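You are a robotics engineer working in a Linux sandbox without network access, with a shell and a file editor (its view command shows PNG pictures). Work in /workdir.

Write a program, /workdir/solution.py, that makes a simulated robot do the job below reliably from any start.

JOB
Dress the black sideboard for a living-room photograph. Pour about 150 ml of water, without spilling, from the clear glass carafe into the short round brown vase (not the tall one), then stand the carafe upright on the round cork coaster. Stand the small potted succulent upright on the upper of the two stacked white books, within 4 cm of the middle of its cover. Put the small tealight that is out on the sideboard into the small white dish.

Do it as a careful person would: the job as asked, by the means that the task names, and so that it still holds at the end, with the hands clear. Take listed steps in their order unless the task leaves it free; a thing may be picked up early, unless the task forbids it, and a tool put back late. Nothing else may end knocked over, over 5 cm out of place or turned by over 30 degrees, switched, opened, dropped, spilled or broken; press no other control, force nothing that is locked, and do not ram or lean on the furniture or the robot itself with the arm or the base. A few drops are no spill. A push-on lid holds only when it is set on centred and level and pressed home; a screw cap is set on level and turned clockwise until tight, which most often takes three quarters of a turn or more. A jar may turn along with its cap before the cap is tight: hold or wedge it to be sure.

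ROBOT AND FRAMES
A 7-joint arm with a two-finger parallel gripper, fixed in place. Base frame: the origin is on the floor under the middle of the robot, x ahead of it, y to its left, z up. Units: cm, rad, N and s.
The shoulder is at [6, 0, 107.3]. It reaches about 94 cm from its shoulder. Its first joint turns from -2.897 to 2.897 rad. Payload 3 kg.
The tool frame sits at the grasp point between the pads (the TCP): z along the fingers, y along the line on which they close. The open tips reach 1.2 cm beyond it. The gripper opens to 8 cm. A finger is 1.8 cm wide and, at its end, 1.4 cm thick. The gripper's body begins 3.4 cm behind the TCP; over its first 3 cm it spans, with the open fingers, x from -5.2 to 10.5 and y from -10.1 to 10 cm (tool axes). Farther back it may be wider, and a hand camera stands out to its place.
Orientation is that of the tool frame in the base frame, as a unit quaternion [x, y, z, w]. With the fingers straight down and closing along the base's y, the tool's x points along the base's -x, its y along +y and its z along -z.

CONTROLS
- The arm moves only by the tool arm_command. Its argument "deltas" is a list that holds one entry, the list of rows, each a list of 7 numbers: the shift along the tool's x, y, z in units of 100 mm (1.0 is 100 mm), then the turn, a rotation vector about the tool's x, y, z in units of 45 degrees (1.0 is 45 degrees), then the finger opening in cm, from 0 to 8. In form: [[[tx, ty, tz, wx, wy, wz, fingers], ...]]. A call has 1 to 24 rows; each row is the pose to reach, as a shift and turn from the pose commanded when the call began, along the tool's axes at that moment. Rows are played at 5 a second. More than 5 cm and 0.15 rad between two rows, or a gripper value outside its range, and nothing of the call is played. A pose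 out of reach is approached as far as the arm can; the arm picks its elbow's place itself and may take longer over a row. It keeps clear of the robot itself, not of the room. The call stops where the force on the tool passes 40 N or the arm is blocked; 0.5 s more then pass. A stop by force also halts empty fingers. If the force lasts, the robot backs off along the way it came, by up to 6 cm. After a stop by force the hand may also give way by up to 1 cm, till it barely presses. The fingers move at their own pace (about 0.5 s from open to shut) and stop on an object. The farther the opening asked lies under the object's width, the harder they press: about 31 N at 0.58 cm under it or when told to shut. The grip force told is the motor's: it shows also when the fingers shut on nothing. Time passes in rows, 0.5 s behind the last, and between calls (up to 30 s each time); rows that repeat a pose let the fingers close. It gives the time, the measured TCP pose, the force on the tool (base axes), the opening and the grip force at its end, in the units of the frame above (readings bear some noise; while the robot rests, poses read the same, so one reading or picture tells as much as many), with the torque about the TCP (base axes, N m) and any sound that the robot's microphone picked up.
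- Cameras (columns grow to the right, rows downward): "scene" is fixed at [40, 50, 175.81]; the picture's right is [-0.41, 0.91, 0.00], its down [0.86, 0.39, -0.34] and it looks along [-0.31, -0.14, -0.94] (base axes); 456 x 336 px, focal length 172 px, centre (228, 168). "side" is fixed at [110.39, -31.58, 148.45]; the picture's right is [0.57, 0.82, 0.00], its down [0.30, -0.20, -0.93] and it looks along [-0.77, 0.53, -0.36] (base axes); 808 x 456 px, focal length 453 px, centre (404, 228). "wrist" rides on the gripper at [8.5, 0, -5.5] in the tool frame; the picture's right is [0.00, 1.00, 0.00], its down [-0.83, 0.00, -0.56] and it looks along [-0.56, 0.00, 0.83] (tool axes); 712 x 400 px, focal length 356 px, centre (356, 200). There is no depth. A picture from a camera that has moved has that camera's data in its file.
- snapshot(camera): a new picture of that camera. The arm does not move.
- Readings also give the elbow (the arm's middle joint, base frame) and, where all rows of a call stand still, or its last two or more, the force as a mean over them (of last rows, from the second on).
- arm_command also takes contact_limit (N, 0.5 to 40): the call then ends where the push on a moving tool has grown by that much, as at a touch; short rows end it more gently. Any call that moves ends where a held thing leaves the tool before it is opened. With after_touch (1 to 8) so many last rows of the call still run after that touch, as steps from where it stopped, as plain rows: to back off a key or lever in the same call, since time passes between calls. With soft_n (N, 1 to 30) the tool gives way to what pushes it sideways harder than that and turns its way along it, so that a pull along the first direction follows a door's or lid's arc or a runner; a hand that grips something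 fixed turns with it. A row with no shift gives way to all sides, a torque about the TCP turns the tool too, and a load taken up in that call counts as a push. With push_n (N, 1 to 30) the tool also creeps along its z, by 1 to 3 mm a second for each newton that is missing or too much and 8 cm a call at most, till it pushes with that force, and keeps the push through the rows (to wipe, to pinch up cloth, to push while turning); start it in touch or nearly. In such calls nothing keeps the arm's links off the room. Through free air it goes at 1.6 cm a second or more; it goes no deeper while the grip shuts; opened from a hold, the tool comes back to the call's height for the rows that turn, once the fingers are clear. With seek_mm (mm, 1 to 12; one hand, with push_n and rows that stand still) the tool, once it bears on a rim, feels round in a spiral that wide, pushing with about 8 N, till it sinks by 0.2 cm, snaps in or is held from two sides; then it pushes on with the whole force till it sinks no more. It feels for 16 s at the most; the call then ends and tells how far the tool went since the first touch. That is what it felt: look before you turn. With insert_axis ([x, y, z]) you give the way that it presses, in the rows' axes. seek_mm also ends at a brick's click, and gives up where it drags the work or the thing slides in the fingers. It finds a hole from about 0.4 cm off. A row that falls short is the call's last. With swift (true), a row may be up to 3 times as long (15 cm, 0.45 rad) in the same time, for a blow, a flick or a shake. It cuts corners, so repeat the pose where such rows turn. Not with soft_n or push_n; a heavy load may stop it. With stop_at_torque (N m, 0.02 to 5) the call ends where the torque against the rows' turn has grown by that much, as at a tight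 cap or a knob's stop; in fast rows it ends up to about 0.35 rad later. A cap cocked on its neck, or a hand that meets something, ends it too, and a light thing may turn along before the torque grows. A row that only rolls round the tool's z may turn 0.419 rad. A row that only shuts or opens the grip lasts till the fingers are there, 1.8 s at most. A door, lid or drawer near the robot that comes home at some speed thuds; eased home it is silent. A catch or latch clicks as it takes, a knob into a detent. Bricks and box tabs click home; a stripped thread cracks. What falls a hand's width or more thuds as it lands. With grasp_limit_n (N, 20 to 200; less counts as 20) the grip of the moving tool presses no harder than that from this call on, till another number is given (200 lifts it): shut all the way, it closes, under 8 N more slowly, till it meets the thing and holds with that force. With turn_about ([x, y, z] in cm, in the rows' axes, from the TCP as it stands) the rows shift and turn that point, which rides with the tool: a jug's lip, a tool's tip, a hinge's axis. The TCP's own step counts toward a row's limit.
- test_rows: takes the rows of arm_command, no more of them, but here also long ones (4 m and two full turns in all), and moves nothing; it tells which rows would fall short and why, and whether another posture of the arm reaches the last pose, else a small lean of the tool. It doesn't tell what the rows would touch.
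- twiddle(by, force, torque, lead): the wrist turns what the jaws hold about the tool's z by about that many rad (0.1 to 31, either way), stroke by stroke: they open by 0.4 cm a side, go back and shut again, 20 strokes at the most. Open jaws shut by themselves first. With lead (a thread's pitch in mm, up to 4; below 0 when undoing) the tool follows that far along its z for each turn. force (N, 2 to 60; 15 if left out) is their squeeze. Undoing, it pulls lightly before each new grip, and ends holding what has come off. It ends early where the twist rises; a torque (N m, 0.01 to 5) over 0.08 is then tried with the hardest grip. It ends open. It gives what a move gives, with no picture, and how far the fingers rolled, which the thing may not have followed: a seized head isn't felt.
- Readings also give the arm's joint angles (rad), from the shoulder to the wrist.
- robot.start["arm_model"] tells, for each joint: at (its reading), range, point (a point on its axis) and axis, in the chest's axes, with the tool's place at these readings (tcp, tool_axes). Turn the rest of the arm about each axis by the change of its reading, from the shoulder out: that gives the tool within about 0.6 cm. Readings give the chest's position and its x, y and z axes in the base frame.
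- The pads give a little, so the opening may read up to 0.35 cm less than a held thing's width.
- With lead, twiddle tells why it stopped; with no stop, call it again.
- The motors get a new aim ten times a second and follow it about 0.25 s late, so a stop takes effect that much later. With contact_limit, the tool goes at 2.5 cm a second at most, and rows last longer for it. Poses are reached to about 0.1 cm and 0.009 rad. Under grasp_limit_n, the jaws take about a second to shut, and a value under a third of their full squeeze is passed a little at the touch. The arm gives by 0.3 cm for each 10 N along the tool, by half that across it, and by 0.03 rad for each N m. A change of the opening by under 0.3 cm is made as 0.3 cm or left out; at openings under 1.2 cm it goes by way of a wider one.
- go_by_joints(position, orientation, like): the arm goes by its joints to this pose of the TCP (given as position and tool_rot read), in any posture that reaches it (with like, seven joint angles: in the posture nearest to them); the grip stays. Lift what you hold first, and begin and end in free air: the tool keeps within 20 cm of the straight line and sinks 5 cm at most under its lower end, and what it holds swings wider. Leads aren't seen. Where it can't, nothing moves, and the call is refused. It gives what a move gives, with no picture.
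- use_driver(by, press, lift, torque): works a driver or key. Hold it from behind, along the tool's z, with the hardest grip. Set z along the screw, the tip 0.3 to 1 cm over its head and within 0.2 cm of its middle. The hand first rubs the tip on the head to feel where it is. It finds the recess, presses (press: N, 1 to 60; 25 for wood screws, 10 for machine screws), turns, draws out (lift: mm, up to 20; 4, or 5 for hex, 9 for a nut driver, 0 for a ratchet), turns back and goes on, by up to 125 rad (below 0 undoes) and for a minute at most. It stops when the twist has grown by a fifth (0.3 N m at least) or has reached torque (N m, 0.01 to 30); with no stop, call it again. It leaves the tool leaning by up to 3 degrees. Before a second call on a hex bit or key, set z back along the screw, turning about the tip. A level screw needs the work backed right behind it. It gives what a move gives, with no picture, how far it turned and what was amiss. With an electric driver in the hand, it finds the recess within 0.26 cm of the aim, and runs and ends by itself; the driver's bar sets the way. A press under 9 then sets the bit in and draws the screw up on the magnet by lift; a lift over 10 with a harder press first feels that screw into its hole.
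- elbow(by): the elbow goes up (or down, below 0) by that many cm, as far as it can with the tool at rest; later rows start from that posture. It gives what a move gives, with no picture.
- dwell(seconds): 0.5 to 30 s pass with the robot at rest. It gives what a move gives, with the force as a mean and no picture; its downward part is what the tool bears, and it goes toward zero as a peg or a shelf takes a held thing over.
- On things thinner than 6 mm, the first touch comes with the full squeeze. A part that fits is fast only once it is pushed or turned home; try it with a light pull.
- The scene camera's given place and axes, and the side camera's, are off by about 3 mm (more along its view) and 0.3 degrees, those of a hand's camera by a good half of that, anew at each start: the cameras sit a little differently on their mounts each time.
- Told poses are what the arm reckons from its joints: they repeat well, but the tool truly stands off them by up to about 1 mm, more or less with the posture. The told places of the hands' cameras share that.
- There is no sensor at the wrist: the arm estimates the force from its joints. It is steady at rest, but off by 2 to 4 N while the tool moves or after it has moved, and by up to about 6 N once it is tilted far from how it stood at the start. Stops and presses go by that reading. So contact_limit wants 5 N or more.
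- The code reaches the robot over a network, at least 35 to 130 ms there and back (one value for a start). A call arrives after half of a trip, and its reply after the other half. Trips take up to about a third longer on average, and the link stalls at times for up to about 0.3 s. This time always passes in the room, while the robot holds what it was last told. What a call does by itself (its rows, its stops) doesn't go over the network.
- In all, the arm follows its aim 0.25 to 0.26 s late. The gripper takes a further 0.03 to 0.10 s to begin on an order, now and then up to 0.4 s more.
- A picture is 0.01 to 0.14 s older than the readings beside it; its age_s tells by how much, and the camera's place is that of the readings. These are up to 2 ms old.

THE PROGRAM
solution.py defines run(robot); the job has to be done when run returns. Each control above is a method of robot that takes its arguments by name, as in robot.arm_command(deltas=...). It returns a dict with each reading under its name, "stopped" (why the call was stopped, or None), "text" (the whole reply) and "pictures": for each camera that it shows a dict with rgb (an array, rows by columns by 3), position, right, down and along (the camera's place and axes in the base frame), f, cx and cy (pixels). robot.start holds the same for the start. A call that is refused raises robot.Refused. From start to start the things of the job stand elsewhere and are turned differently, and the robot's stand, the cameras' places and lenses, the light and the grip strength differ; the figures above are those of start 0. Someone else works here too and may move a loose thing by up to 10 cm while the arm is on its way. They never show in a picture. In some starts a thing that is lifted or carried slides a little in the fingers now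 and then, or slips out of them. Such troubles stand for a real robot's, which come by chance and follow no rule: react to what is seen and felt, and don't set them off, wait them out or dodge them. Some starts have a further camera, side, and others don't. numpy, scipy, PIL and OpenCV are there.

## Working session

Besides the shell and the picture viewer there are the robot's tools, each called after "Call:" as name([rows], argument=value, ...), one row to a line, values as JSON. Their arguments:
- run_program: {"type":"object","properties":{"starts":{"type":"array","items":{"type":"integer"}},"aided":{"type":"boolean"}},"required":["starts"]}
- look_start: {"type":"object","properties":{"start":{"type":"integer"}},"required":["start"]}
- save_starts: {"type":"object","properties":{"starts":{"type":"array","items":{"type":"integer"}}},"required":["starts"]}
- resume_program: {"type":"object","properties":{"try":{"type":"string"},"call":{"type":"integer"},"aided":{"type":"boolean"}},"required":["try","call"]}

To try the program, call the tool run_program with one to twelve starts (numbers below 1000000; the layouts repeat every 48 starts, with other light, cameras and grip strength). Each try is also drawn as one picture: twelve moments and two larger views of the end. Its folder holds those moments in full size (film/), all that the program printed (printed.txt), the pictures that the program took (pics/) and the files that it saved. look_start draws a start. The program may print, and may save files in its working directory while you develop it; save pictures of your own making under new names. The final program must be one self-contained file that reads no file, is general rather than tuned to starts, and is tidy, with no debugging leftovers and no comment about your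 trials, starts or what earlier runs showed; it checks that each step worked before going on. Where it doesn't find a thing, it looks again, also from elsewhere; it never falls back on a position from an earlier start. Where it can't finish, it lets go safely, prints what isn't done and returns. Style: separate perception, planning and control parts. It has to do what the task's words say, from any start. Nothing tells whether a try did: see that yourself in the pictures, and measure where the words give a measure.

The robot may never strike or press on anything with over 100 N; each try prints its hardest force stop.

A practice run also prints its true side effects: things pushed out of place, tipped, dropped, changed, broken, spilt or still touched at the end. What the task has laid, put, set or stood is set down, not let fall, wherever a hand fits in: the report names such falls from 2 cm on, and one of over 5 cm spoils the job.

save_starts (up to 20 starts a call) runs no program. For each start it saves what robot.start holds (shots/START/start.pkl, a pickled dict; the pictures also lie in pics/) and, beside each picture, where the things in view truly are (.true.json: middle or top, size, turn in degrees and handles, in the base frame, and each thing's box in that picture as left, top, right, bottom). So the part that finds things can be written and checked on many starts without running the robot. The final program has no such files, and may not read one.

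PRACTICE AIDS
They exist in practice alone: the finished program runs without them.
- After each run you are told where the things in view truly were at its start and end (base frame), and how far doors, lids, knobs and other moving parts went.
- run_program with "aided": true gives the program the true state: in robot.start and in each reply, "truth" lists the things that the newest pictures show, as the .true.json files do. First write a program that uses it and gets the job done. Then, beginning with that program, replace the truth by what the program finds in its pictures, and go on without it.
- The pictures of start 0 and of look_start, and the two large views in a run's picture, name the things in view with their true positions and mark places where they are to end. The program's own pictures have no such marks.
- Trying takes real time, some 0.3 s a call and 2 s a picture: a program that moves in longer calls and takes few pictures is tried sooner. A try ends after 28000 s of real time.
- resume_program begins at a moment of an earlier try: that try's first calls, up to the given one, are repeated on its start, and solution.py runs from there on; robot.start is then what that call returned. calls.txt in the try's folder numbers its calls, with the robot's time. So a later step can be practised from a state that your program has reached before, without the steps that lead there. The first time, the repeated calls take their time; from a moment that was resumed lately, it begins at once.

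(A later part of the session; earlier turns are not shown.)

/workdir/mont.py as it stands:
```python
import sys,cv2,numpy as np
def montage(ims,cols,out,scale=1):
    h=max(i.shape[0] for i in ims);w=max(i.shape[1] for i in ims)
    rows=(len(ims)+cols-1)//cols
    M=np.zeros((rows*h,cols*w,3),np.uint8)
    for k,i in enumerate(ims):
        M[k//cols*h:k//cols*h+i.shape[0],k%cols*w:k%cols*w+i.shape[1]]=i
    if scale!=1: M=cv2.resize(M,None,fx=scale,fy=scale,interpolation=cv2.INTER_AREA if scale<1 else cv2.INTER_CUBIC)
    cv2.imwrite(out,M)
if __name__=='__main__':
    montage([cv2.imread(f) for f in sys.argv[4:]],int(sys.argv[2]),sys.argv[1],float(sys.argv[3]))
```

View /workdir/v/a.jpg

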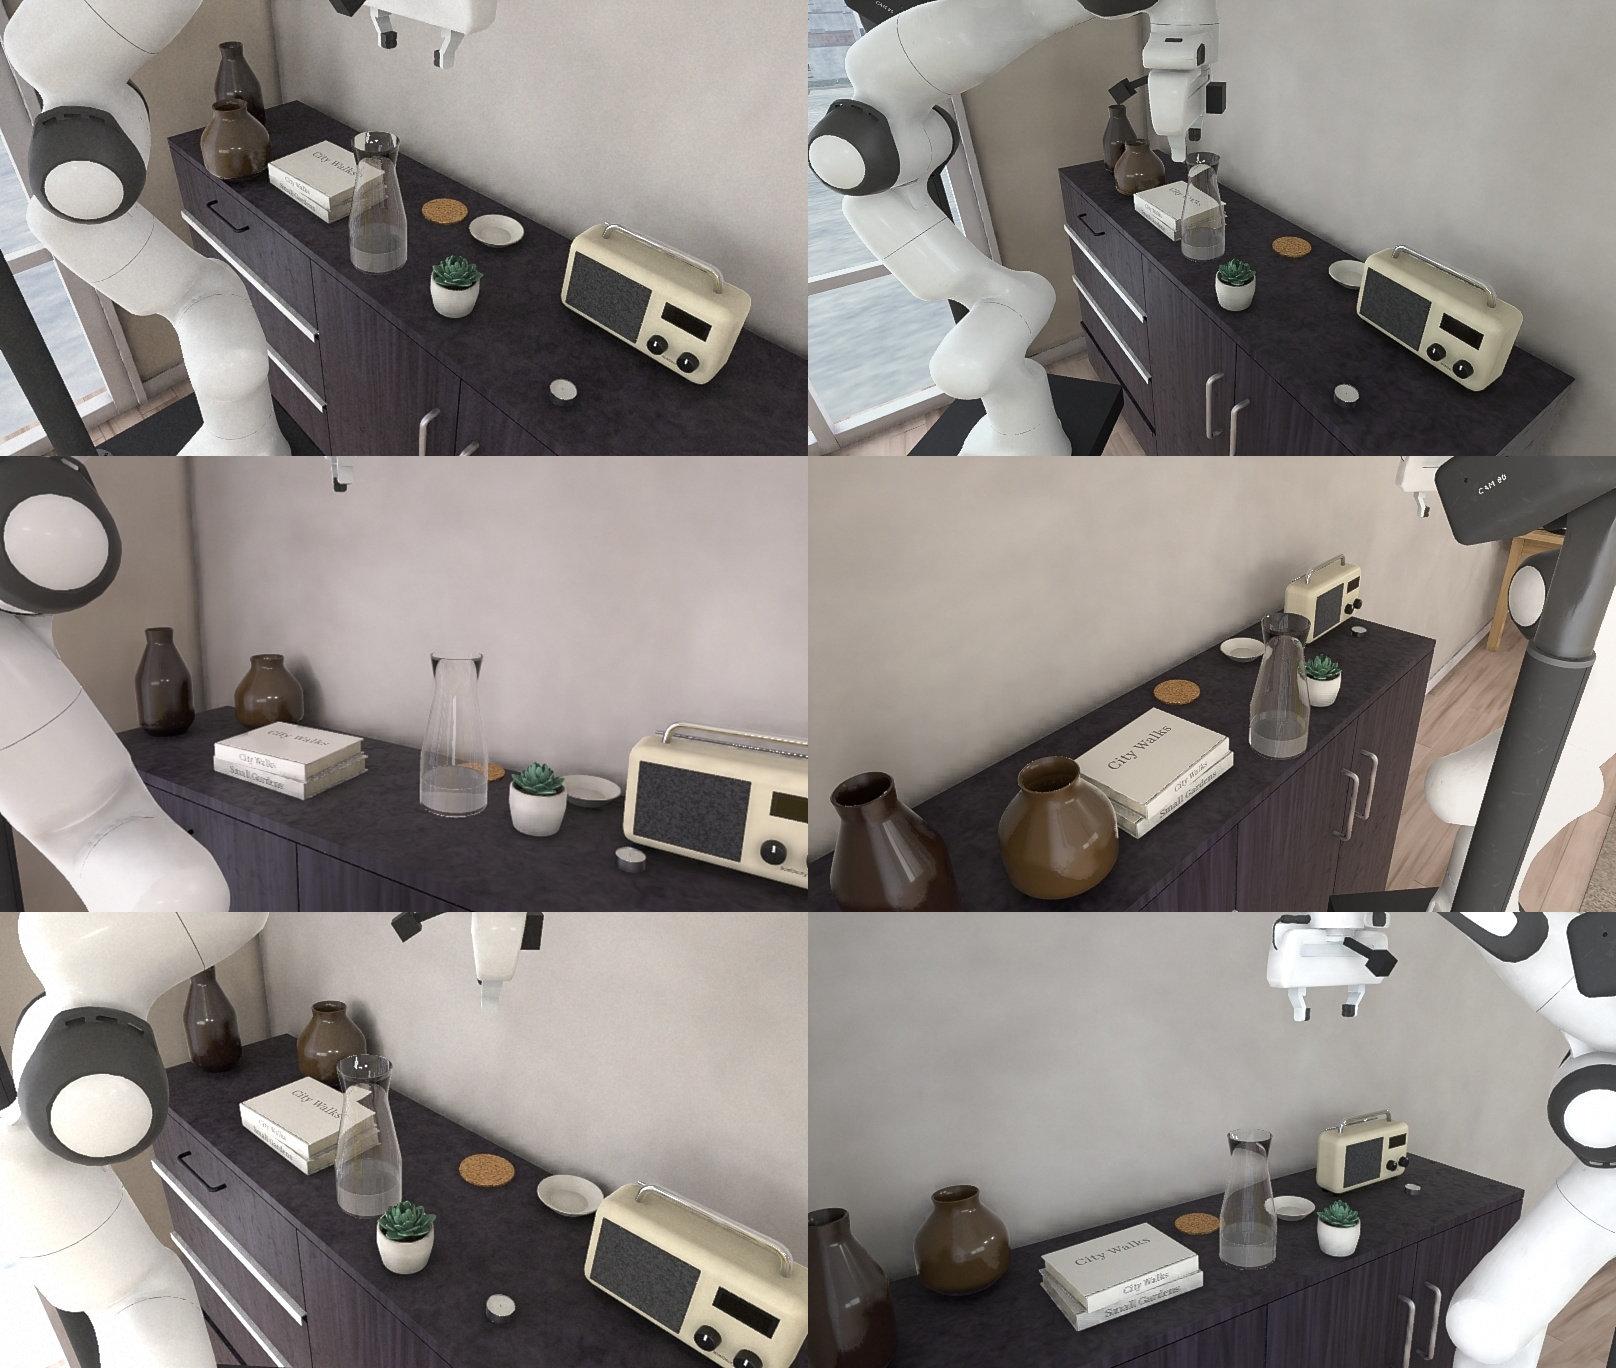

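View /workdir/v/b.jpg

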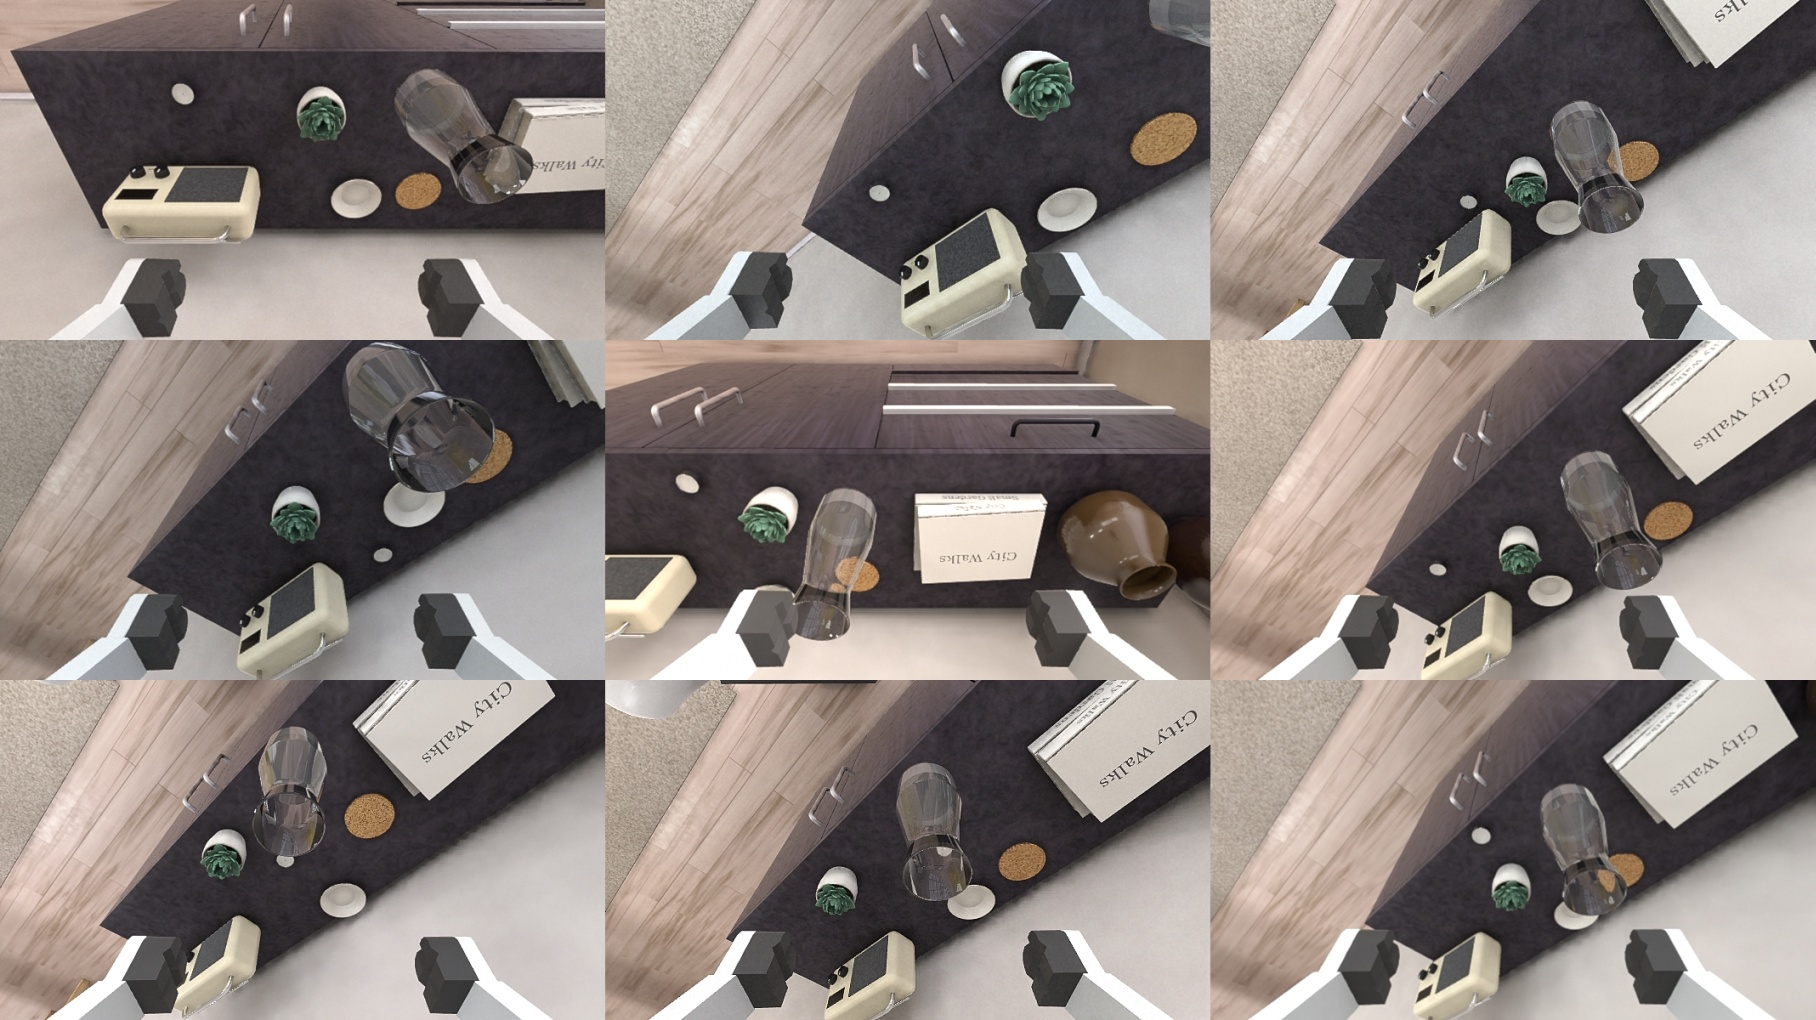

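```bash
cd /workdir; cat > util.py <<'E'
import pickle,json,numpy as np,cv2,os,glob
from mont import montage
def load(i):
    d=pickle.load(open(f'shots/{i}/start.pkl','rb'))
    T={}
    for c in d['pictures']:
        for x in json.load(open(f'shots/{i}/pics/000_{c}.true.json'))['things']:
            T[x['name']]=x
    return d,T
def proj(p,X):
    X=np.asarray(X,float)-p['position']
    z=X@np.asarray(p['along'])
    return np.stack([p['cx']+p['f']*(X@np.asarray(p['right']))/z,p['cy']+p['f']*(X@np.asarray(p['down']))/z],-1)
def elev(p,c,z0,W,H,s=30,grid=True):
    c=np.array([c[0],c[1],z0]);v=c-p['position'];v[2]=0;v/=np.linalg.norm(v);r=np.array([v[1],-v[0],0])
    u,h=np.meshgrid(np.arange(-W*s,W*s)/s,np.arange(H*s,-3*s,-1)/s)
    X=c+u[...,None]*r+h[...,None]*np.array([0,0,1.])
    q=proj(p,X).astype(np.float32)-0.5
    im=cv2.remap(np.ascontiguousarray(p['rgb'][...,::-1]),q[...,0],q[...,1],cv2.INTER_CUBIC)
    if grid:
        for a in range(-W,W):
            for b in range(-2,H):
                cv2.circle(im,(int((a+W)*s),int((H-b)*s)),1 if (a%5 or b%5) else 3,(0,0,255),-1)
    return im
E
python3 -c "
from util import *
ims=[];im2=[]
for i in (9,28,34,10):
    d,T=load(i);p=d['pictures']['side']
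    ims.append(elev(p,T['carafe']['centre'],98.2,7,28))
    im2.append(elev(p,T['succulent']['centre'],98.2,7,13))
cv2.imwrite('v/a.jpg',np.vstack([np.hstack(ims),np.hstack(im2)]))
"
```

```text
(no output)
```

View /workdir/v/a.jpg

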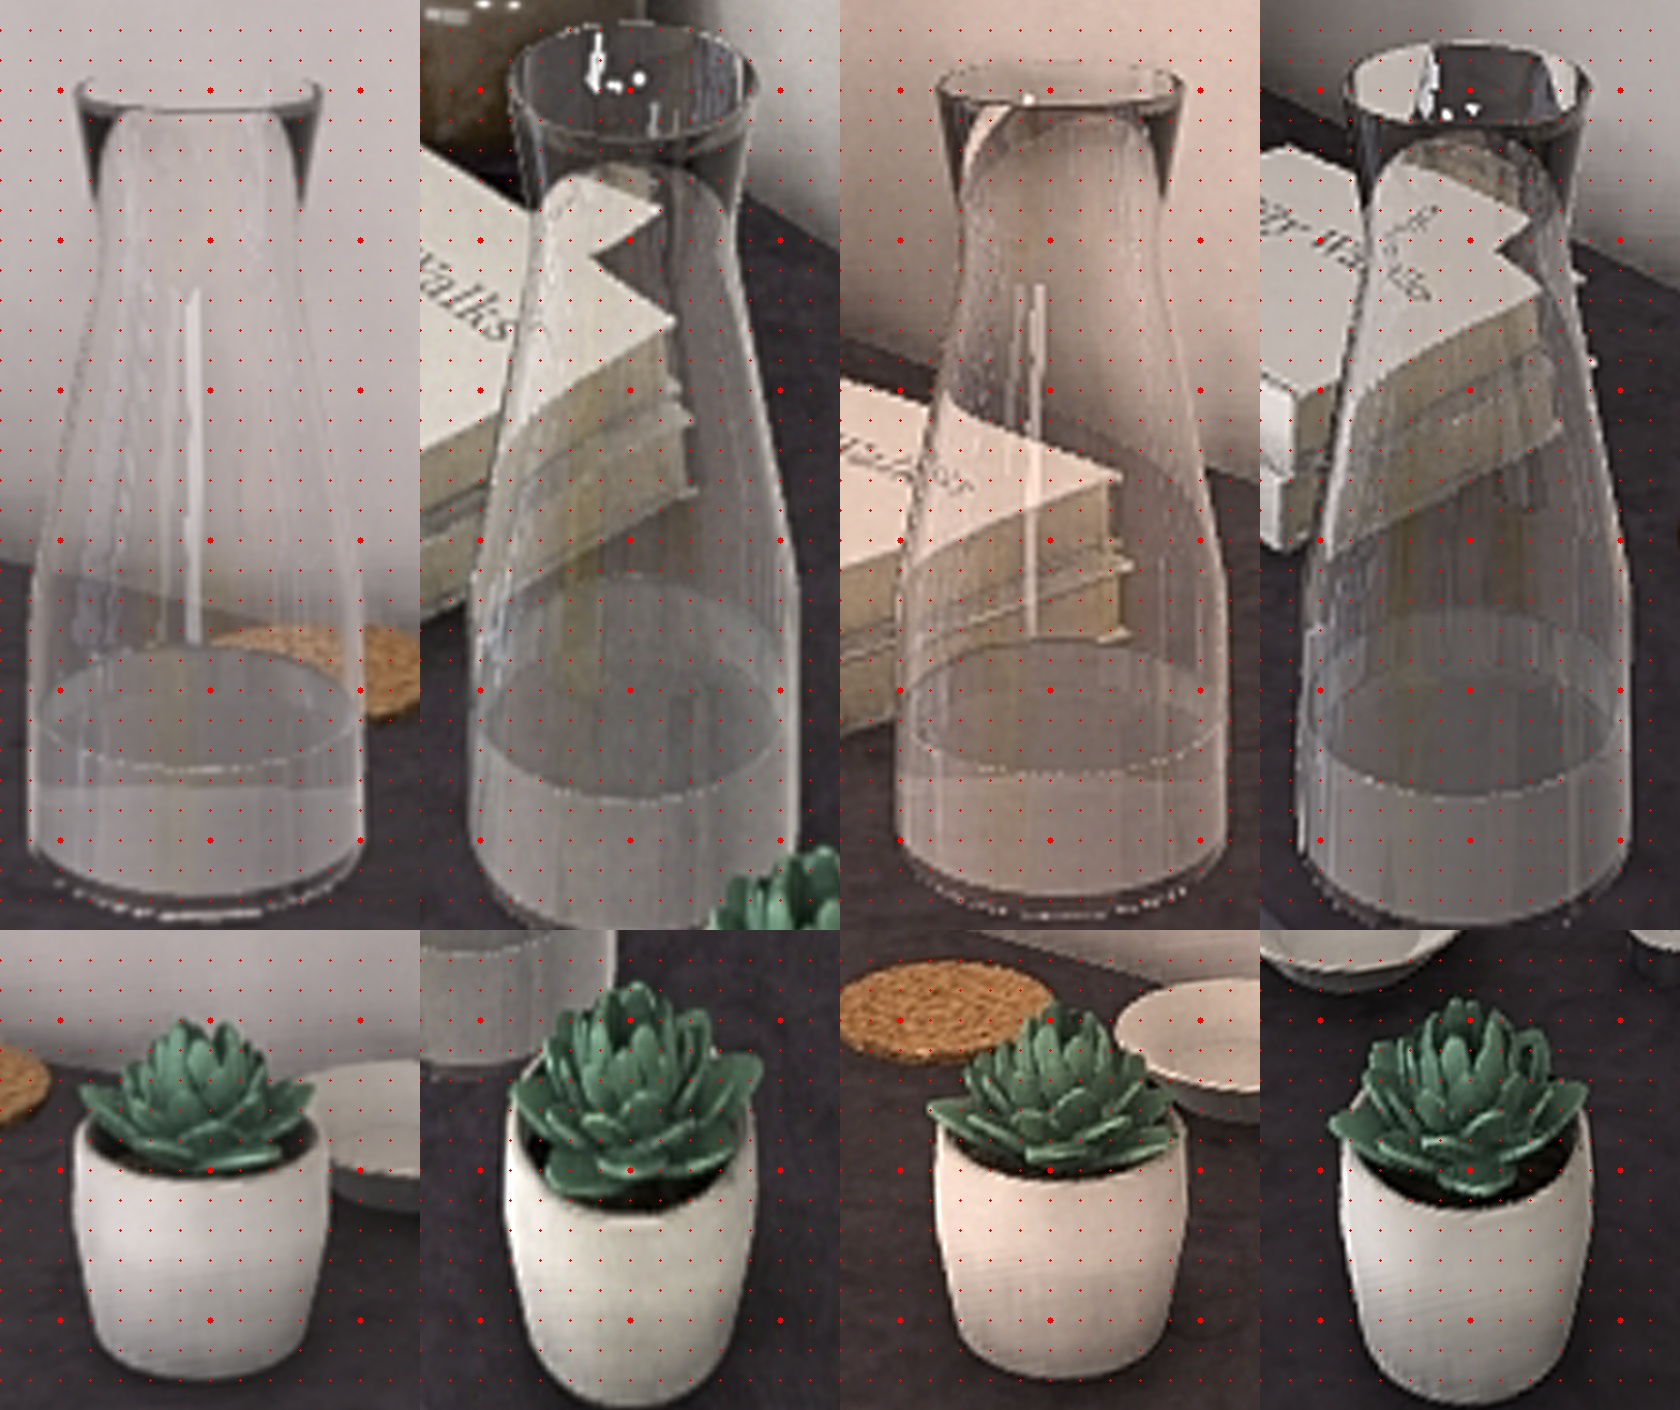

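```bash
cd /workdir; cat >> util.py <<'E'
def ortho(p,z,x0,x1,y0,y1,s=4):
    # picture: up = +x, left = +y
    Y,X=np.meshgrid(np.arange(y1*s,y0*s,-1)/s,np.arange(x1*s,x0*s,-1)/s)
    P=np.stack([X,Y,np.full_like(X,z)],-1)
    q=proj(p,P).astype(np.float32)-0.5
    q[(P-p['position'])@p['along']<1]=-9
    return cv2.remap(np.ascontiguousarray(p['rgb'][...,::-1]),q[...,0],q[...,1],cv2.INTER_CUBIC)
E
python3 -c "
from util import *
ims=[]
for i in (0,1,8,32,4,35):
    d,T=load(i);p=d['pictures']['scene']
    im=ortho(p,98.2,-40,110,-80,130,4)
    for x in range(-40,110,10):
        for y in range(-80,130,10): cv2.circle(im,((130-y)*4,(110-x)*4),1 if x%50 or y%50 else 3,(0,0,255),-1)
    for n,t in T.items(): cv2.circle(im,(int((130-t['centre'][1])*4),int((110-t['centre'][0])*4)),2,(0,255,0),-1)
    cv2.circle(im,(130*4,104*4),5,(255,0,0),-1)
    ims.append(im)
montage(ims,2,'v/a.jpg',0.85)
d,T=load(26);a=elev(d['pictures']['side'],T['round vase']['centre'],98.2,10,20)
d,T=load(32);b=elev(d['pictures']['side'],T['round vase']['centre'],98.2,10,20)
d,T=load(9);c=elev(d['pictures']['side'],T['round vase']['centre'],98.2,10,20)
montage([a,b,c],3,'v/b.jpg',0.8)
print([ (i,load(i)[1]['travel guide']['yaw']) for i in range(36)])
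"
```

```text
[(0, -41.0), (1, -86.0), (2, -41.0), (3, -41.0), (4, -41.0), (5, -41.0), (6, -86.0), (7, -41.0), (8, -41.0), (9, -41.0), (10, -41.0), (11, -41.0), (12, -86.0), (13, -86.0), (14, -86.0), (15, -86.0), (16, -86.0), (17, -41.0), (18, -41.0), (19, -86.0), (20, -41.0), (21, -41.0), (22, -86.0), (23, -41.0), (24, -41.0), (25, -86.0), (26, -41.0), (27, -41.0), (28, -41.0), (29, -41.0), (30, -41.0), (31, -41.0), (32, -86.0), (33, -86.0), (34, -41.0), (35, -86.0)]
```

View /workdir/v/a.jpg

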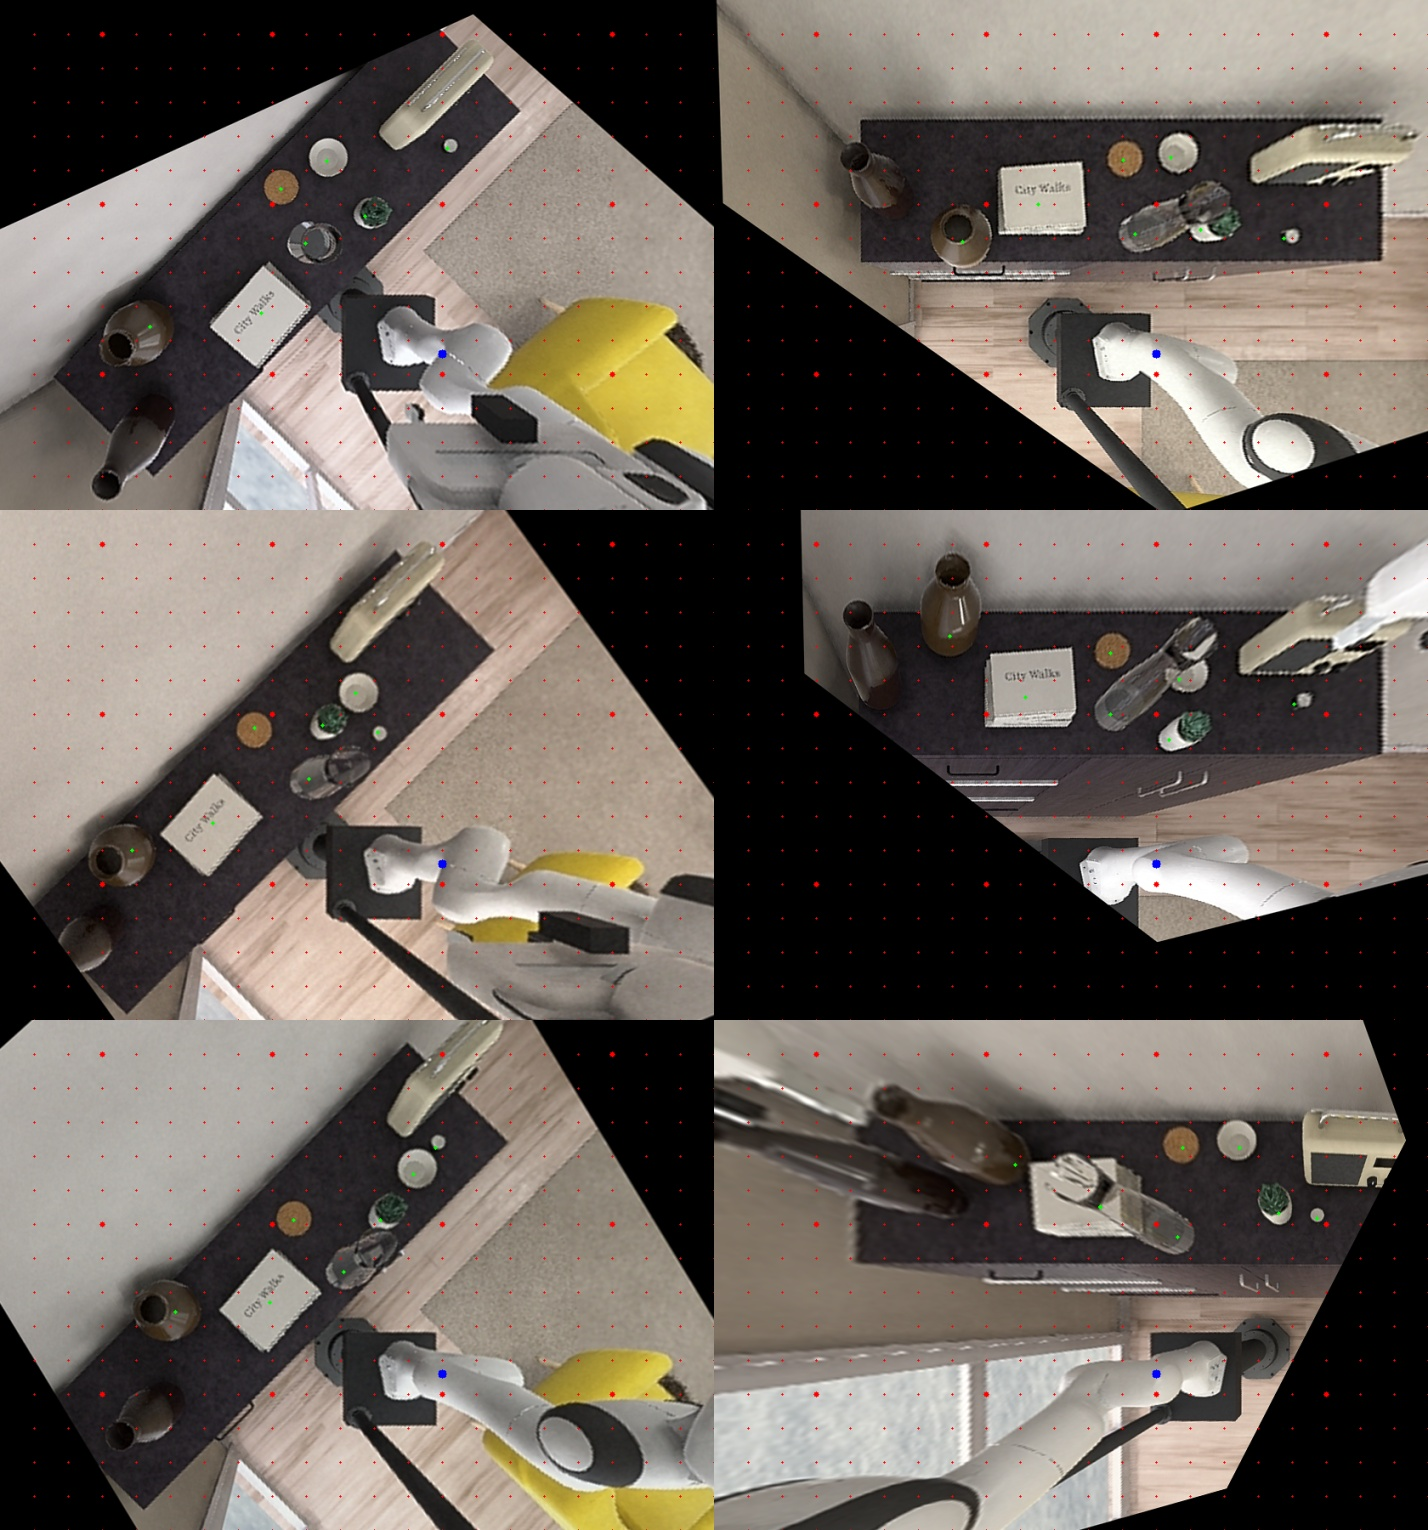

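View /workdir/v/b.jpg

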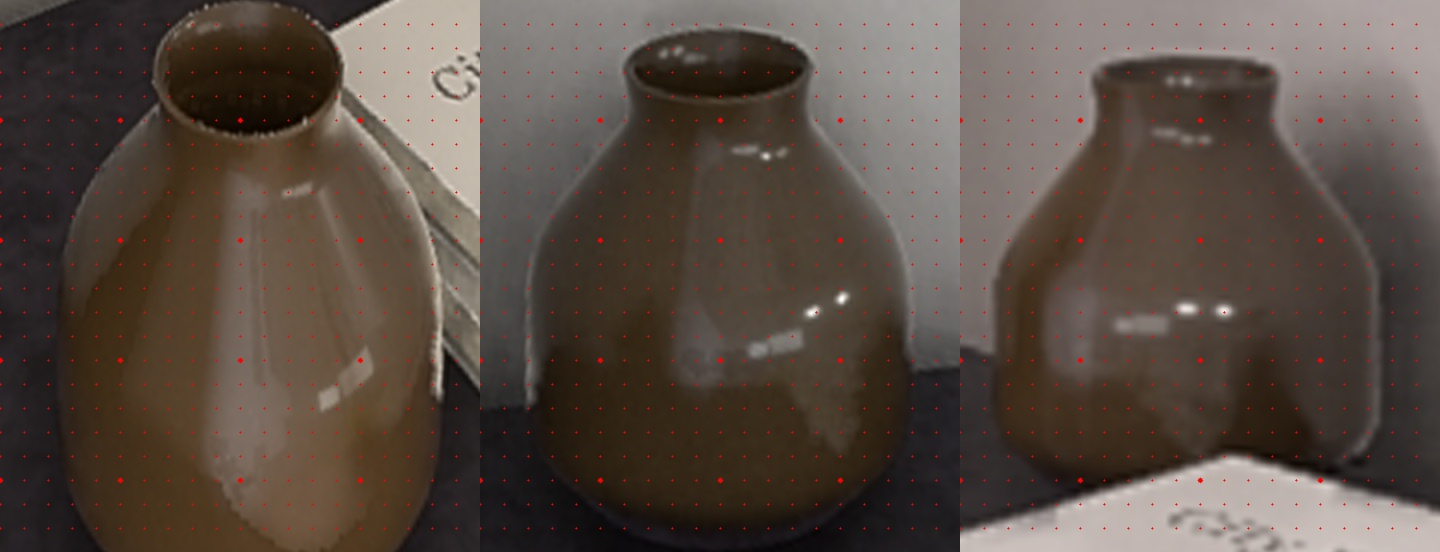

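```bash
cd /workdir; mkdir -p dev; cat > dev/kin0.py <<'E'
import numpy as np, time, pickle
from scipy.spatial.transform import Rotation as Rot

UP = np.array([0., 0., 1.])
def unit(v):
    v = np.asarray(v, float)
    return v / np.linalg.norm(v)
def turn(axis, angle):
    return Rot.from_rotvec(unit(axis) * angle).as_matrix()
def heading(a):
    return np.array([np.cos(a), np.sin(a), 0.])
def tool_frame(yaw, pitch, roll=0.):
    """Fingers along `yaw`, pitched down by `pitch`, camera on top at roll 0."""
    z = heading(yaw) * np.cos(pitch) - UP * np.sin(pitch)
    x = heading(yaw) * np.sin(pitch) + UP * np.cos(pitch)
    return np.column_stack([x, np.cross(z, x), z]) @ turn(UP, roll)

class Kin:
    def __init__(self, start):
        m = start['arm_model']
        chest = np.array(start['chest position'], float)
        self.q0 = np.array(m['at'])
        self.axes = np.array([unit(a) for a in m['axis']])
        self.points = np.array(m['point']) + chest
        self.lo, self.hi = np.array(m['range']).T
        self.tcp = np.array(m['tcp']) + chest
        self.R0 = Rot.from_matrix(np.array(m['tool_axes']).T).as_matrix()
        self.K = np.array([np.cross(np.eye(3), a) for a in self.axes])
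    def chain(self, q):
        q = np.atleast_2d(q) - self.q0
        n = len(q)
        R = np.tile(np.eye(3), (n, 1, 1)); t = np.zeros((n, 3))
        P = np.empty((n, 7, 3)); A = np.empty((n, 7, 3))
        for j in range(7):
            P[:, j] = R @ self.points[j] + t
            A[:, j] = R @ self.axes[j]
            K = self.K[j]
            R = R @ (np.eye(3) + np.sin(q[:, j])[:, None, None] * K + (1 - np.cos(q[:, j]))[:, None, None] * (K @ K))
            t = P[:, j] - R @ self.points[j]
        return R @ self.tcp + t, R @ self.R0, P, A
    def solve(self, p, R, seeds, iters=60, margin=0.03):
        q = np.array(np.atleast_2d(seeds), float)
        for it in range(iters):
            pos, rot, P, A = self.chain(q)
            e = np.concatenate([(p - pos) / 30., Rot.from_matrix(R @ rot.transpose(0, 2, 1)).as_rotvec()], 1)
            err = np.linalg.norm(e, axis=1)
            if err.max() < 5e-4: break
            J = np.concatenate([np.cross(A, pos[:, None] - P) / 30., A], 2).transpose(0, 2, 1)
            for _ in range(2):
                dq = (J.transpose(0, 2, 1) @ np.linalg.solve(J @ J.transpose(0, 2, 1) + (1e-4 + 0.02 * np.minimum(err, 1) ** 2)[:, None, None] * np.eye(6), e[..., None]))[..., 0]
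                stuck = ((q <= self.lo + margin) & (dq < 0)) | ((q >= self.hi - margin) & (dq > 0))
                if not stuck.any(): break
                J = J * ~stuck[:, None, :]
            dq *= np.minimum(1, 0.5 / (np.abs(dq).max(1, keepdims=True) + 1e-9))
            q = np.clip(q + dq, self.lo + margin, self.hi - margin)
        return q, err < 3e-3
E
cat > t1.py <<'E'
from util import *
from dev.kin0 import *
np.set_printoptions(precision=2,suppress=True,linewidth=200)
d,T=load(0);k=Kin(d)
rng=np.random.default_rng(0)
for i in range(1,6):
    e,_=load(i);p,R,P,A=k.chain(e['arm_model']['at'])
    print(p[0]-e['position'],Rot.from_matrix(R[0].T@Rot.from_quat(e['tool_rot']).as_matrix()).as_rotvec()*57.3,P[0,3]-e['elbow'])
for r in (34,40,50,60,76):
  for dy in (-90,-60,-30,0,30,60,90):
    R=tool_frame(np.radians(dy),0);p=np.array([6+r,0,118.2])
    q,ok=k.solve(p,R,rng.uniform(k.lo,k.hi,(300,7)));q=q[ok]
    if len(q)==0: print(r,dy,'none');continue
    _,_,P,A=k.chain(q)
    m=np.minimum(q-k.lo,k.hi-q); m[:,6]=np.minimum(m[:,6],np.minimum(q[:,6]-1.7-k.lo[6],9))
    m=m.min(1)-(P[:,3,2]<110)*1
    j=np.argmax(m)
    print(r,dy,len(q),round(m[j],2),q[j],P[j,3],P[j,4])
E
python3 t1.py
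```

```text
[ 0.01 -0.01  0.02] [-0.02  0.    0.01] [ 0.03 -0.01 -0.  ]
[-0.01 -0.06  0.03] [0.04 0.01 0.06] [-0.   -0.02  0.06]
[ 0.01 -0.02  0.01] [-0.06 -0.01  0.02] [-0.02 -0.05 -0.03]
[0.01 0.01 0.01] [-0.04  0.02  0.09] [-0.01  0.03  0.04]
[ 0.01 -0.02  0.03] [-0.04  0.01  0.04] [-0.02 -0.01  0.06]
34 -90 167 0.58 [ 1.81 -0.6  -1.    2.46 -1.32  2.55 -0.66] [ 16.09 -12.24 135.88] [ 34.58  20.7  125.13]
34 -60 153 0.19 [ 1.04 -0.75 -0.28  2.85 -1.57  1.93 -0.99] [  0.   -14.67 135.88] [ 23.27  14.24 123.02]
34 -30 119 0.23 [-0.74 -1.44  0.81  2.81 -2.6  -0.11  0.26] [-12.7   24.95 117.  ] [ 23.18  12.26 126.71]
34 0 65 0.05 [ 0.22 -1.23 -0.39  2.99 -2.81  0.26 -0.68] [-19.81  -9.09 125.13] [ 19.3   -5.57 125.02]
34 30 111 0.23 [-2.4   1.44  2.32  2.8   2.63 -0.11 -0.31] [-12.59 -25.06 116.96] [ 23.41 -12.67 126.58]
34 60 107 0.19 [-1.01 -0.74  0.26  2.85  1.56  1.91  0.99] [ -0.38  14.29 135.98] [ 23.29 -14.25 123.03]
34 90 148 0.58 [-1.79 -0.59  0.98  2.46  1.31  2.53  0.67] [ 15.67  11.92 136.15] [ 34.56 -20.7  125.11]
40 -90 163 0.71 [-1.25  0.47  1.96  2.33 -1.41  2.41 -0.76] [ 16.89  -8.63 136.88] [ 39.91  20.7  124.56]
40 -60 146 0.33 [ 0.61 -0.52 -0.05  2.71 -1.57  1.62 -0.95] [ -0.84  -5.3  138.81] [ 29.43  14.34 123.29]
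40 -30 127 0.32 [-0.84 -1.24  0.85  2.72 -2.4   0.04  0.05] [ -8.03  25.06 122.84] [ 28.31  10.75 126.99]
40 0 123 0.13 [ 0.65 -1.16 -0.78  2.9  -2.72  0.53 -1.09] [-11.63 -20.82 125.27] [ 25.3   -7.81 122.26]
40 30 148 0.34 [ 0.87 -1.26 -0.89  2.69  2.5   0.02 -0.19] [ -7.43 -25.89 122.02] [ 28.91 -11.79 126.84]
40 60 85 0.33 [-0.62 -0.52  0.06  2.71  1.57  1.62  0.95] [ -0.72   5.45 138.81] [ 29.45 -14.35 123.3 ]
40 90 115 0.71 [ 1.25  0.47 -1.96  2.33  1.41  2.41  0.76] [ 16.88   8.62 136.88] [ 39.93 -20.7  124.56]
50 -90 138 0.98 [-0.64  0.22  1.17  2.06 -1.43  2.11 -0.9 ] [ 18.7   -0.01 137.41] [ 49.1   20.7  123.67]
50 -60 114 0.59 [-0.01 -0.25  0.38  2.44 -1.59  1.39 -0.92] [  5.69   3.09 139.83] [ 39.58  14.42 123.52]
50 -30 136 0.53 [-1.01 -0.88  0.98  2.51 -2.23  0.27 -0.17] [  0.41  21.86 130.92] [ 37.3    9.02 126.86]
50 0 130 0.1 [-1.27 -1.5   1.25  2.7   2.76  0.85  1.67] [  4.3   32.27 111.99] [ 35.3    8.76 117.35]
50 30 140 0.55 [ 1.08 -0.95 -1.03  2.49  2.29  0.21  0.05] [  1.17 -23.83 129.13] [ 37.84  -9.95 126.99]
50 60 88 0.59 [ 0.04 -0.25 -0.42  2.44  1.59  1.38  0.92] [  5.6   -3.37 139.8 ] [ 39.6  -14.43 123.53]
50 90 108 0.98 [ 0.63  0.22 -1.16  2.06  1.43  2.1   0.9 ] [ 18.62  -0.14 137.44] [ 49.11 -20.7  123.67]
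60 -90 146 0.93 [-0.16  0.43  0.66  1.71 -1.57  2.08 -1.02] [ 25.69   1.84 133.32] [ 58.5   20.7  122.81]
60 -60 97 0.9 [ 1.63  0.18 -1.38  2.14 -1.58  1.25 -0.94] [ 13.67   7.77 138.1 ] [ 49.48  14.36 123.37]
60 -30 145 0.72 [ 1.84  0.6  -1.89  2.25 -2.15  0.42 -0.35] [  9.37  17.1  134.93] [ 46.56   7.72 126.46]
60 0 106 0.03 [-1.54 -1.4   1.34  2.39  2.83  0.81  1.61] [ 13.11  31.04 114.53] [ 45.3    8.79 117.89]
60 30 181 0.72 [ 1.21 -0.48 -1.21  2.27  2.14  0.51  0.44] [  9.   -14.   136.68] [ 46.2   -7.11 126.16]
60 60 95 0.9 [ 1.49 -0.21 -1.73  2.14  1.56  1.22  0.94] [ 13.46  -8.64 137.92] [ 49.49 -14.37 123.37]
60 90 113 1.06 [ 0.08  0.41 -0.56  1.71  1.53  2.05  1.02] [ 25.27  -2.76 133.55] [ 58.51 -20.7  122.81]
76 -90 142 0.53 [ 0.3   1.02 -0.01  0.7  -1.52  1.86 -1.42] [ 35.83   9.21 116.94] [ 73.29  20.7  119.52]
76 -60 107 0.85 [ 0.48  0.51 -0.33  1.52 -1.57  1.21 -1.1 ] [ 27.04   8.02 130.98] [ 64.84  13.99 122.16]
76 -30 160 0.9 [ 0.98  0.58 -1.13  1.7  -1.96  0.42 -0.59] [ 23.42  12.63 131.89] [ 61.62   6.1  125.51]
76 0 none
76 30 172 0.93 [-1.03  0.65  1.22  1.69  1.92  0.36  0.55] [ 23.66 -14.32 130.78] [ 61.78  -6.38 125.71]
76 60 97 0.97 [-0.5   0.52  0.35  1.52  1.56  1.2   1.1 ] [ 27.01  -8.24 130.94] [ 64.85 -14.   122.17]
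76 90 91 0.62 [-0.05  1.09 -0.69  0.72  2.12  2.05  1.46] [ 36.67  -6.73 116.34] [ 73.26 -20.7  119.21]
```

```bash
cd /workdir; cat > dev/mot0.py <<'E'

np.set_printoptions(precision=2,suppress=True,linewidth=200)
class Arm:
    def __init__(self, robot):
        self.robot = robot; self.last = robot.start; self.truth = {}
        self.note(robot.start)
        self.cp, self.cR = self.p.copy(), self.R.copy()
        self.grip = 8. if robot.start['grip_force'] < 1 else 0.
    def note(self, r):
        self.last = r
        if 'position' in r:
            self.p = np.array(r['position']); self.R = Rot.from_quat(r['tool_rot']).as_matrix(); self.q = np.array(r['joint angles'])
        t = r.get('truth')
        if t:
            for x in (t['things'] if isinstance(t, dict) else t): self.truth[x['name']] = x
        return r
    def show(self, tag=''):
        r = self.last
        print(tag, 't', r['time_s'], 'p', self.p, 'F', r['force'], 'M', r['moment'], 'w', r['width'], r['grip_force'], 'q', self.q, r['stopped'] or '')
    def play(self, poses, **kw):
        for i in range(0, len(poses), 24):
            part = poses[i:i + 24]
            rows = [[*(self.cR.T @ (p - self.cp) / 10), *(Rot.from_matrix(self.cR.T @ R).as_rotvec() / (np.pi / 4)), self.grip] for p, R in part]
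            r = self.note(self.robot.arm_command(deltas=[[[float(v) for v in x] for x in rows]], **kw))
            if r['stopped']:
                self.cp, self.cR = self.p.copy(), self.R.copy(); return r
            self.cp, self.cR = part[-1]
        return r
    def line(self, p, R=None, step=3., rstep=0.12, hold=0, **kw):
        p = np.array(p, float); R = self.cR if R is None else R
        w = Rot.from_matrix(self.cR.T @ R).as_rotvec()
        n = int(max(1, np.ceil(np.linalg.norm(p - self.cp) / step), np.ceil(np.linalg.norm(w) / rstep)))
        return self.play([(self.cp + (p - self.cp) * s, self.cR @ Rot.from_rotvec(w * s).as_matrix()) for s in list(np.arange(1, n + 1) / n) + [1.] * hold], **kw)
    def fingers(self, w, **kw):
        self.grip = w
        return self.play([(self.cp, self.cR)] * 4, **kw)
    def joints(self, p, R, like=None):
        kw = {} if like is None else dict(like=[float(v) for v in like])
        r = self.note(self.robot.go_by_joints(position=[float(v) for v in p], orientation=Rot.from_matrix(R).as_quat().tolist(), **kw))
        self.cp, self.cR = (self.p.copy(), self.R.copy()) if r['stopped'] else (np.array(p, float), R)
        return r
    def snap(self, cam='wrist'):
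        return self.note(self.robot.snapshot(camera=cam))
E
cat > dev/e1.py <<'E'

def run(robot):
    a = Arm(robot); k = Kin(robot.start)
    print([m for m in dir(robot) if not m.startswith('_')])
    s = np.array(a.truth['succulent']['centre']); s[2] = 98.2
    R = tool_frame(np.pi, np.pi / 2)
    t=time.time(); r = a.line(s + [0, 0, 30], R); print(time.time()-t, r.keys(), list(r['pictures']), r['text'])
    t=time.time(); r = a.snap(); print(time.time()-t, r.keys(), r['text'])
    a.fingers(0.)
    for dx in (0, 2.0, 3.0, 3.8, 4.4, 4.9, 5.3):
        a.line(s + [dx, 0, 13], R, hold=1); a.show('above')
        r = a.line(s + [dx, 0, 3], R, step=0.45, contact_limit=5); a.show(f'touch {dx}')
        if dx == 0: print(r['text'])
        a.snap('side'); print(a.truth['succulent'])
        a.line(s + [dx, 0, 13], R)
    a.line(s + [0, -12, 13], R)
    a.line(s + [0, -14, 3], R)
    r = a.line(s + [0, -14, 0], R, step=0.2, contact_limit=5); a.show('table')
    a.line(s + [0, -14, 40], R)
    for i in range(3):
        r = a.note(robot.dwell(seconds=2)); a.show('dwell')
    print(r['text'])
E
cat dev/kin0.py dev/mot0.py dev/e1.py > solution.py
```

```text
(no output)
```

Call:
run_program(starts=[25], aided=true)

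```text
start 25: the program ran to its end; ended at 52 s after 38 calls; force stops 0; side effects: none; picture: runs/003_start25/film.png
truly, at the start (base frame, cm): carafe middle [43.1, -0.4, 110.8], turned 174.0 degrees; round vase middle [46.6, 54.5, 106.7], turned -176.0 degrees; coaster middle [63.0, 4.7, 98.5], turned 0.0 degrees; succulent middle [41.6, -25.6, 103.4], turned 150.0 degrees; travel guide middle [49.9, 29.7, 102.7], turned -86.0 degrees; tealight middle [40.5, -45.9, 99.0], turned 10.0 degrees; trinket dish middle [63.4, -8.9, 99.4], turned -113.0 degrees
truly, at the end (base frame, cm): carafe middle [43.1, -0.4, 110.8], turned 174.0 degrees; round vase middle [46.6, 54.5, 106.7], turned -176.0 degrees; coaster middle [63.0, 4.7, 98.5], turned 0.0 degrees; succulent middle [41.6, -25.5, 103.4], turned 151.0 degrees; travel guide middle [49.9, 29.7, 102.7], turned -86.0 degrees; tealight middle [40.5, -45.9, 99.0], turned 10.0 degrees; trinket dish middle [63.4, -8.9, 99.4], turned -113.0 degrees; radio middle [59.2, -43.3, 107.8], turned -90.0 degrees; radio volume knob middle [54.1, -48.5, 103.8], turned to 0.0 degrees (shut 0.0, open 270.0); radio tuning knob middle [54.1, -53.2, 103.8], turned to 0.0 degrees (shut 0.0, open 270.0)
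truly, parts that move: radio volume knob turns from 0 (shut) to 270 (open) degrees: 0 at the start, 0 to 0 on the way, 0 at the end; radio tuning knob turns from 0 (shut) to 270 (open) degrees: 0 at the start, 0 to 0 on the way, 0 at the end
  2.29 -0.11  1.07 -0.48] stopped in row 9: the force on the tool changed by as much as was asked; the commanded pose now lies on the row's line, as far along as the tool got
{'name': 'succulent', 'centre': [41.6, -25.6, 103.4], 'size': [8.4, 8.4, 10.5], 'yaw': 150.0, 'tilt': 0, 'foot_top_z': [98.2, 108.7]}
above t 24.2 p [ 46.52 -25.59 111.15] F [1.5, 0.4, 1.5] M [0.06, 0.13, 0.0] w 0.0 31.5 q [-0.14 -0.26 -0.39  2.22 -0.1   1.16 -0.48] 
touch 4.9 t 27.7 p [ 46.56 -25.58 105.92] F [0.8, 0.2, 1.0] M [0.12, 0.17, 0.03] w 0.0 32.2 q [-0.14 -0.2  -0.4   2.31 -0.09  1.02 -0.49] stopped in row 14: the force on the tool changed by as much as was asked; the commanded pose now lies on the row's line, as far along as the tool got
{'name': 'succulent', 'centre': [41.6, -25.6, 103.4], 'size': [8.4, 8.4, 10.5], 'yaw': 150.0, 'tilt': 0, 'foot_top_z': [98.2, 108.7]}
above t 29.6 p [ 46.87 -25.63 111.17] F [0.9, 1.9, -0.2] M [-0.11, 0.08, -0.06] w 0.0 31.8 q [-0.14 -0.24 -0.39  2.21 -0.1   1.16 -0.48] 
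touch 5.3 t 34.3 p [ 46.94 -25.64 102.99] F [2.2, 1.7, 0.3] M [0.02, 0.2, 0.06] w 0.0 31.3 q [-0.14 -0.15 -0.41  2.34 -0.07  0.94 -0.5 ] stopped in row 21: the force on the tool changed by as much as was asked; the commanded pose now lies on the row's line, as far along as the tool got
{'name': 'succulent', 'centre': [41.6, -25.6, 103.4], 'size': [8.4, 8.4, 10.5], 'yaw': 150.0, 'tilt': 0, 'foot_top_z': [98.2, 108.7]}
table t 41.5 p [ 41.52 -39.65  99.45] F [0.9, -0.2, -0.5] M [0.07, 0.11, 0.0] w 0.0 31.9 q [-0.27  0.06 -0.58  2.22  0.04  0.87 -0.87] stopped in row 12: the force on the tool changed by as much as was asked; the commanded pose now lies on the row's line, as far along as the tool got
dwell t 47.3 p [ 41.54 -39.59 138.2 ] F [0.9, 0.2, 1.9] M [0.04, 0.13, -0.04] w 0.0 31.4 q [-0.31  0.11 -0.59  1.13  0.07  1.92 -0.88] 
dwell t 49.9 p [ 41.54 -39.59 138.2 ] F [0.9, 0.3, 1.9] M [0.04, 0.13, -0.01] w 0.0 31.9 q [-0.31  0.11 -0.59  1.13  0.07  1.92 -0.88] 
dwell t 52.4 p [ 41.54 -39.59 138.2 ] F [1.0, 0.1, 1.6] M [0.05, 0.13, -0.05] w 0.0 31.4 q [-0.31  0.11 -0.59  1.13  0.07  1.92 -0.88] 
time_s: 52.4
position: [41.54, -39.59, 138.2]
tool_rot: [0.0, 1.0, 0.0, 0.001]
force: [1.0, 0.1, 1.6]
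mean force: [0.89, 0.15, 1.8]
moment: [0.05, 0.13, -0.05]
width: 0.0
grip_force: 31.4
joint angles: [-0.314, 0.106, -0.59, 1.133, 0.065, 1.918, -0.88]
elbow: [14.28, -7.5, 138.0]
chest position: [-0.01, 0.01, 107.29]
chest axes: [[1.0, 0.0, 0.0], [0.0, 1.0, 0.0], [0.0, 0.0, 1.0]]
```

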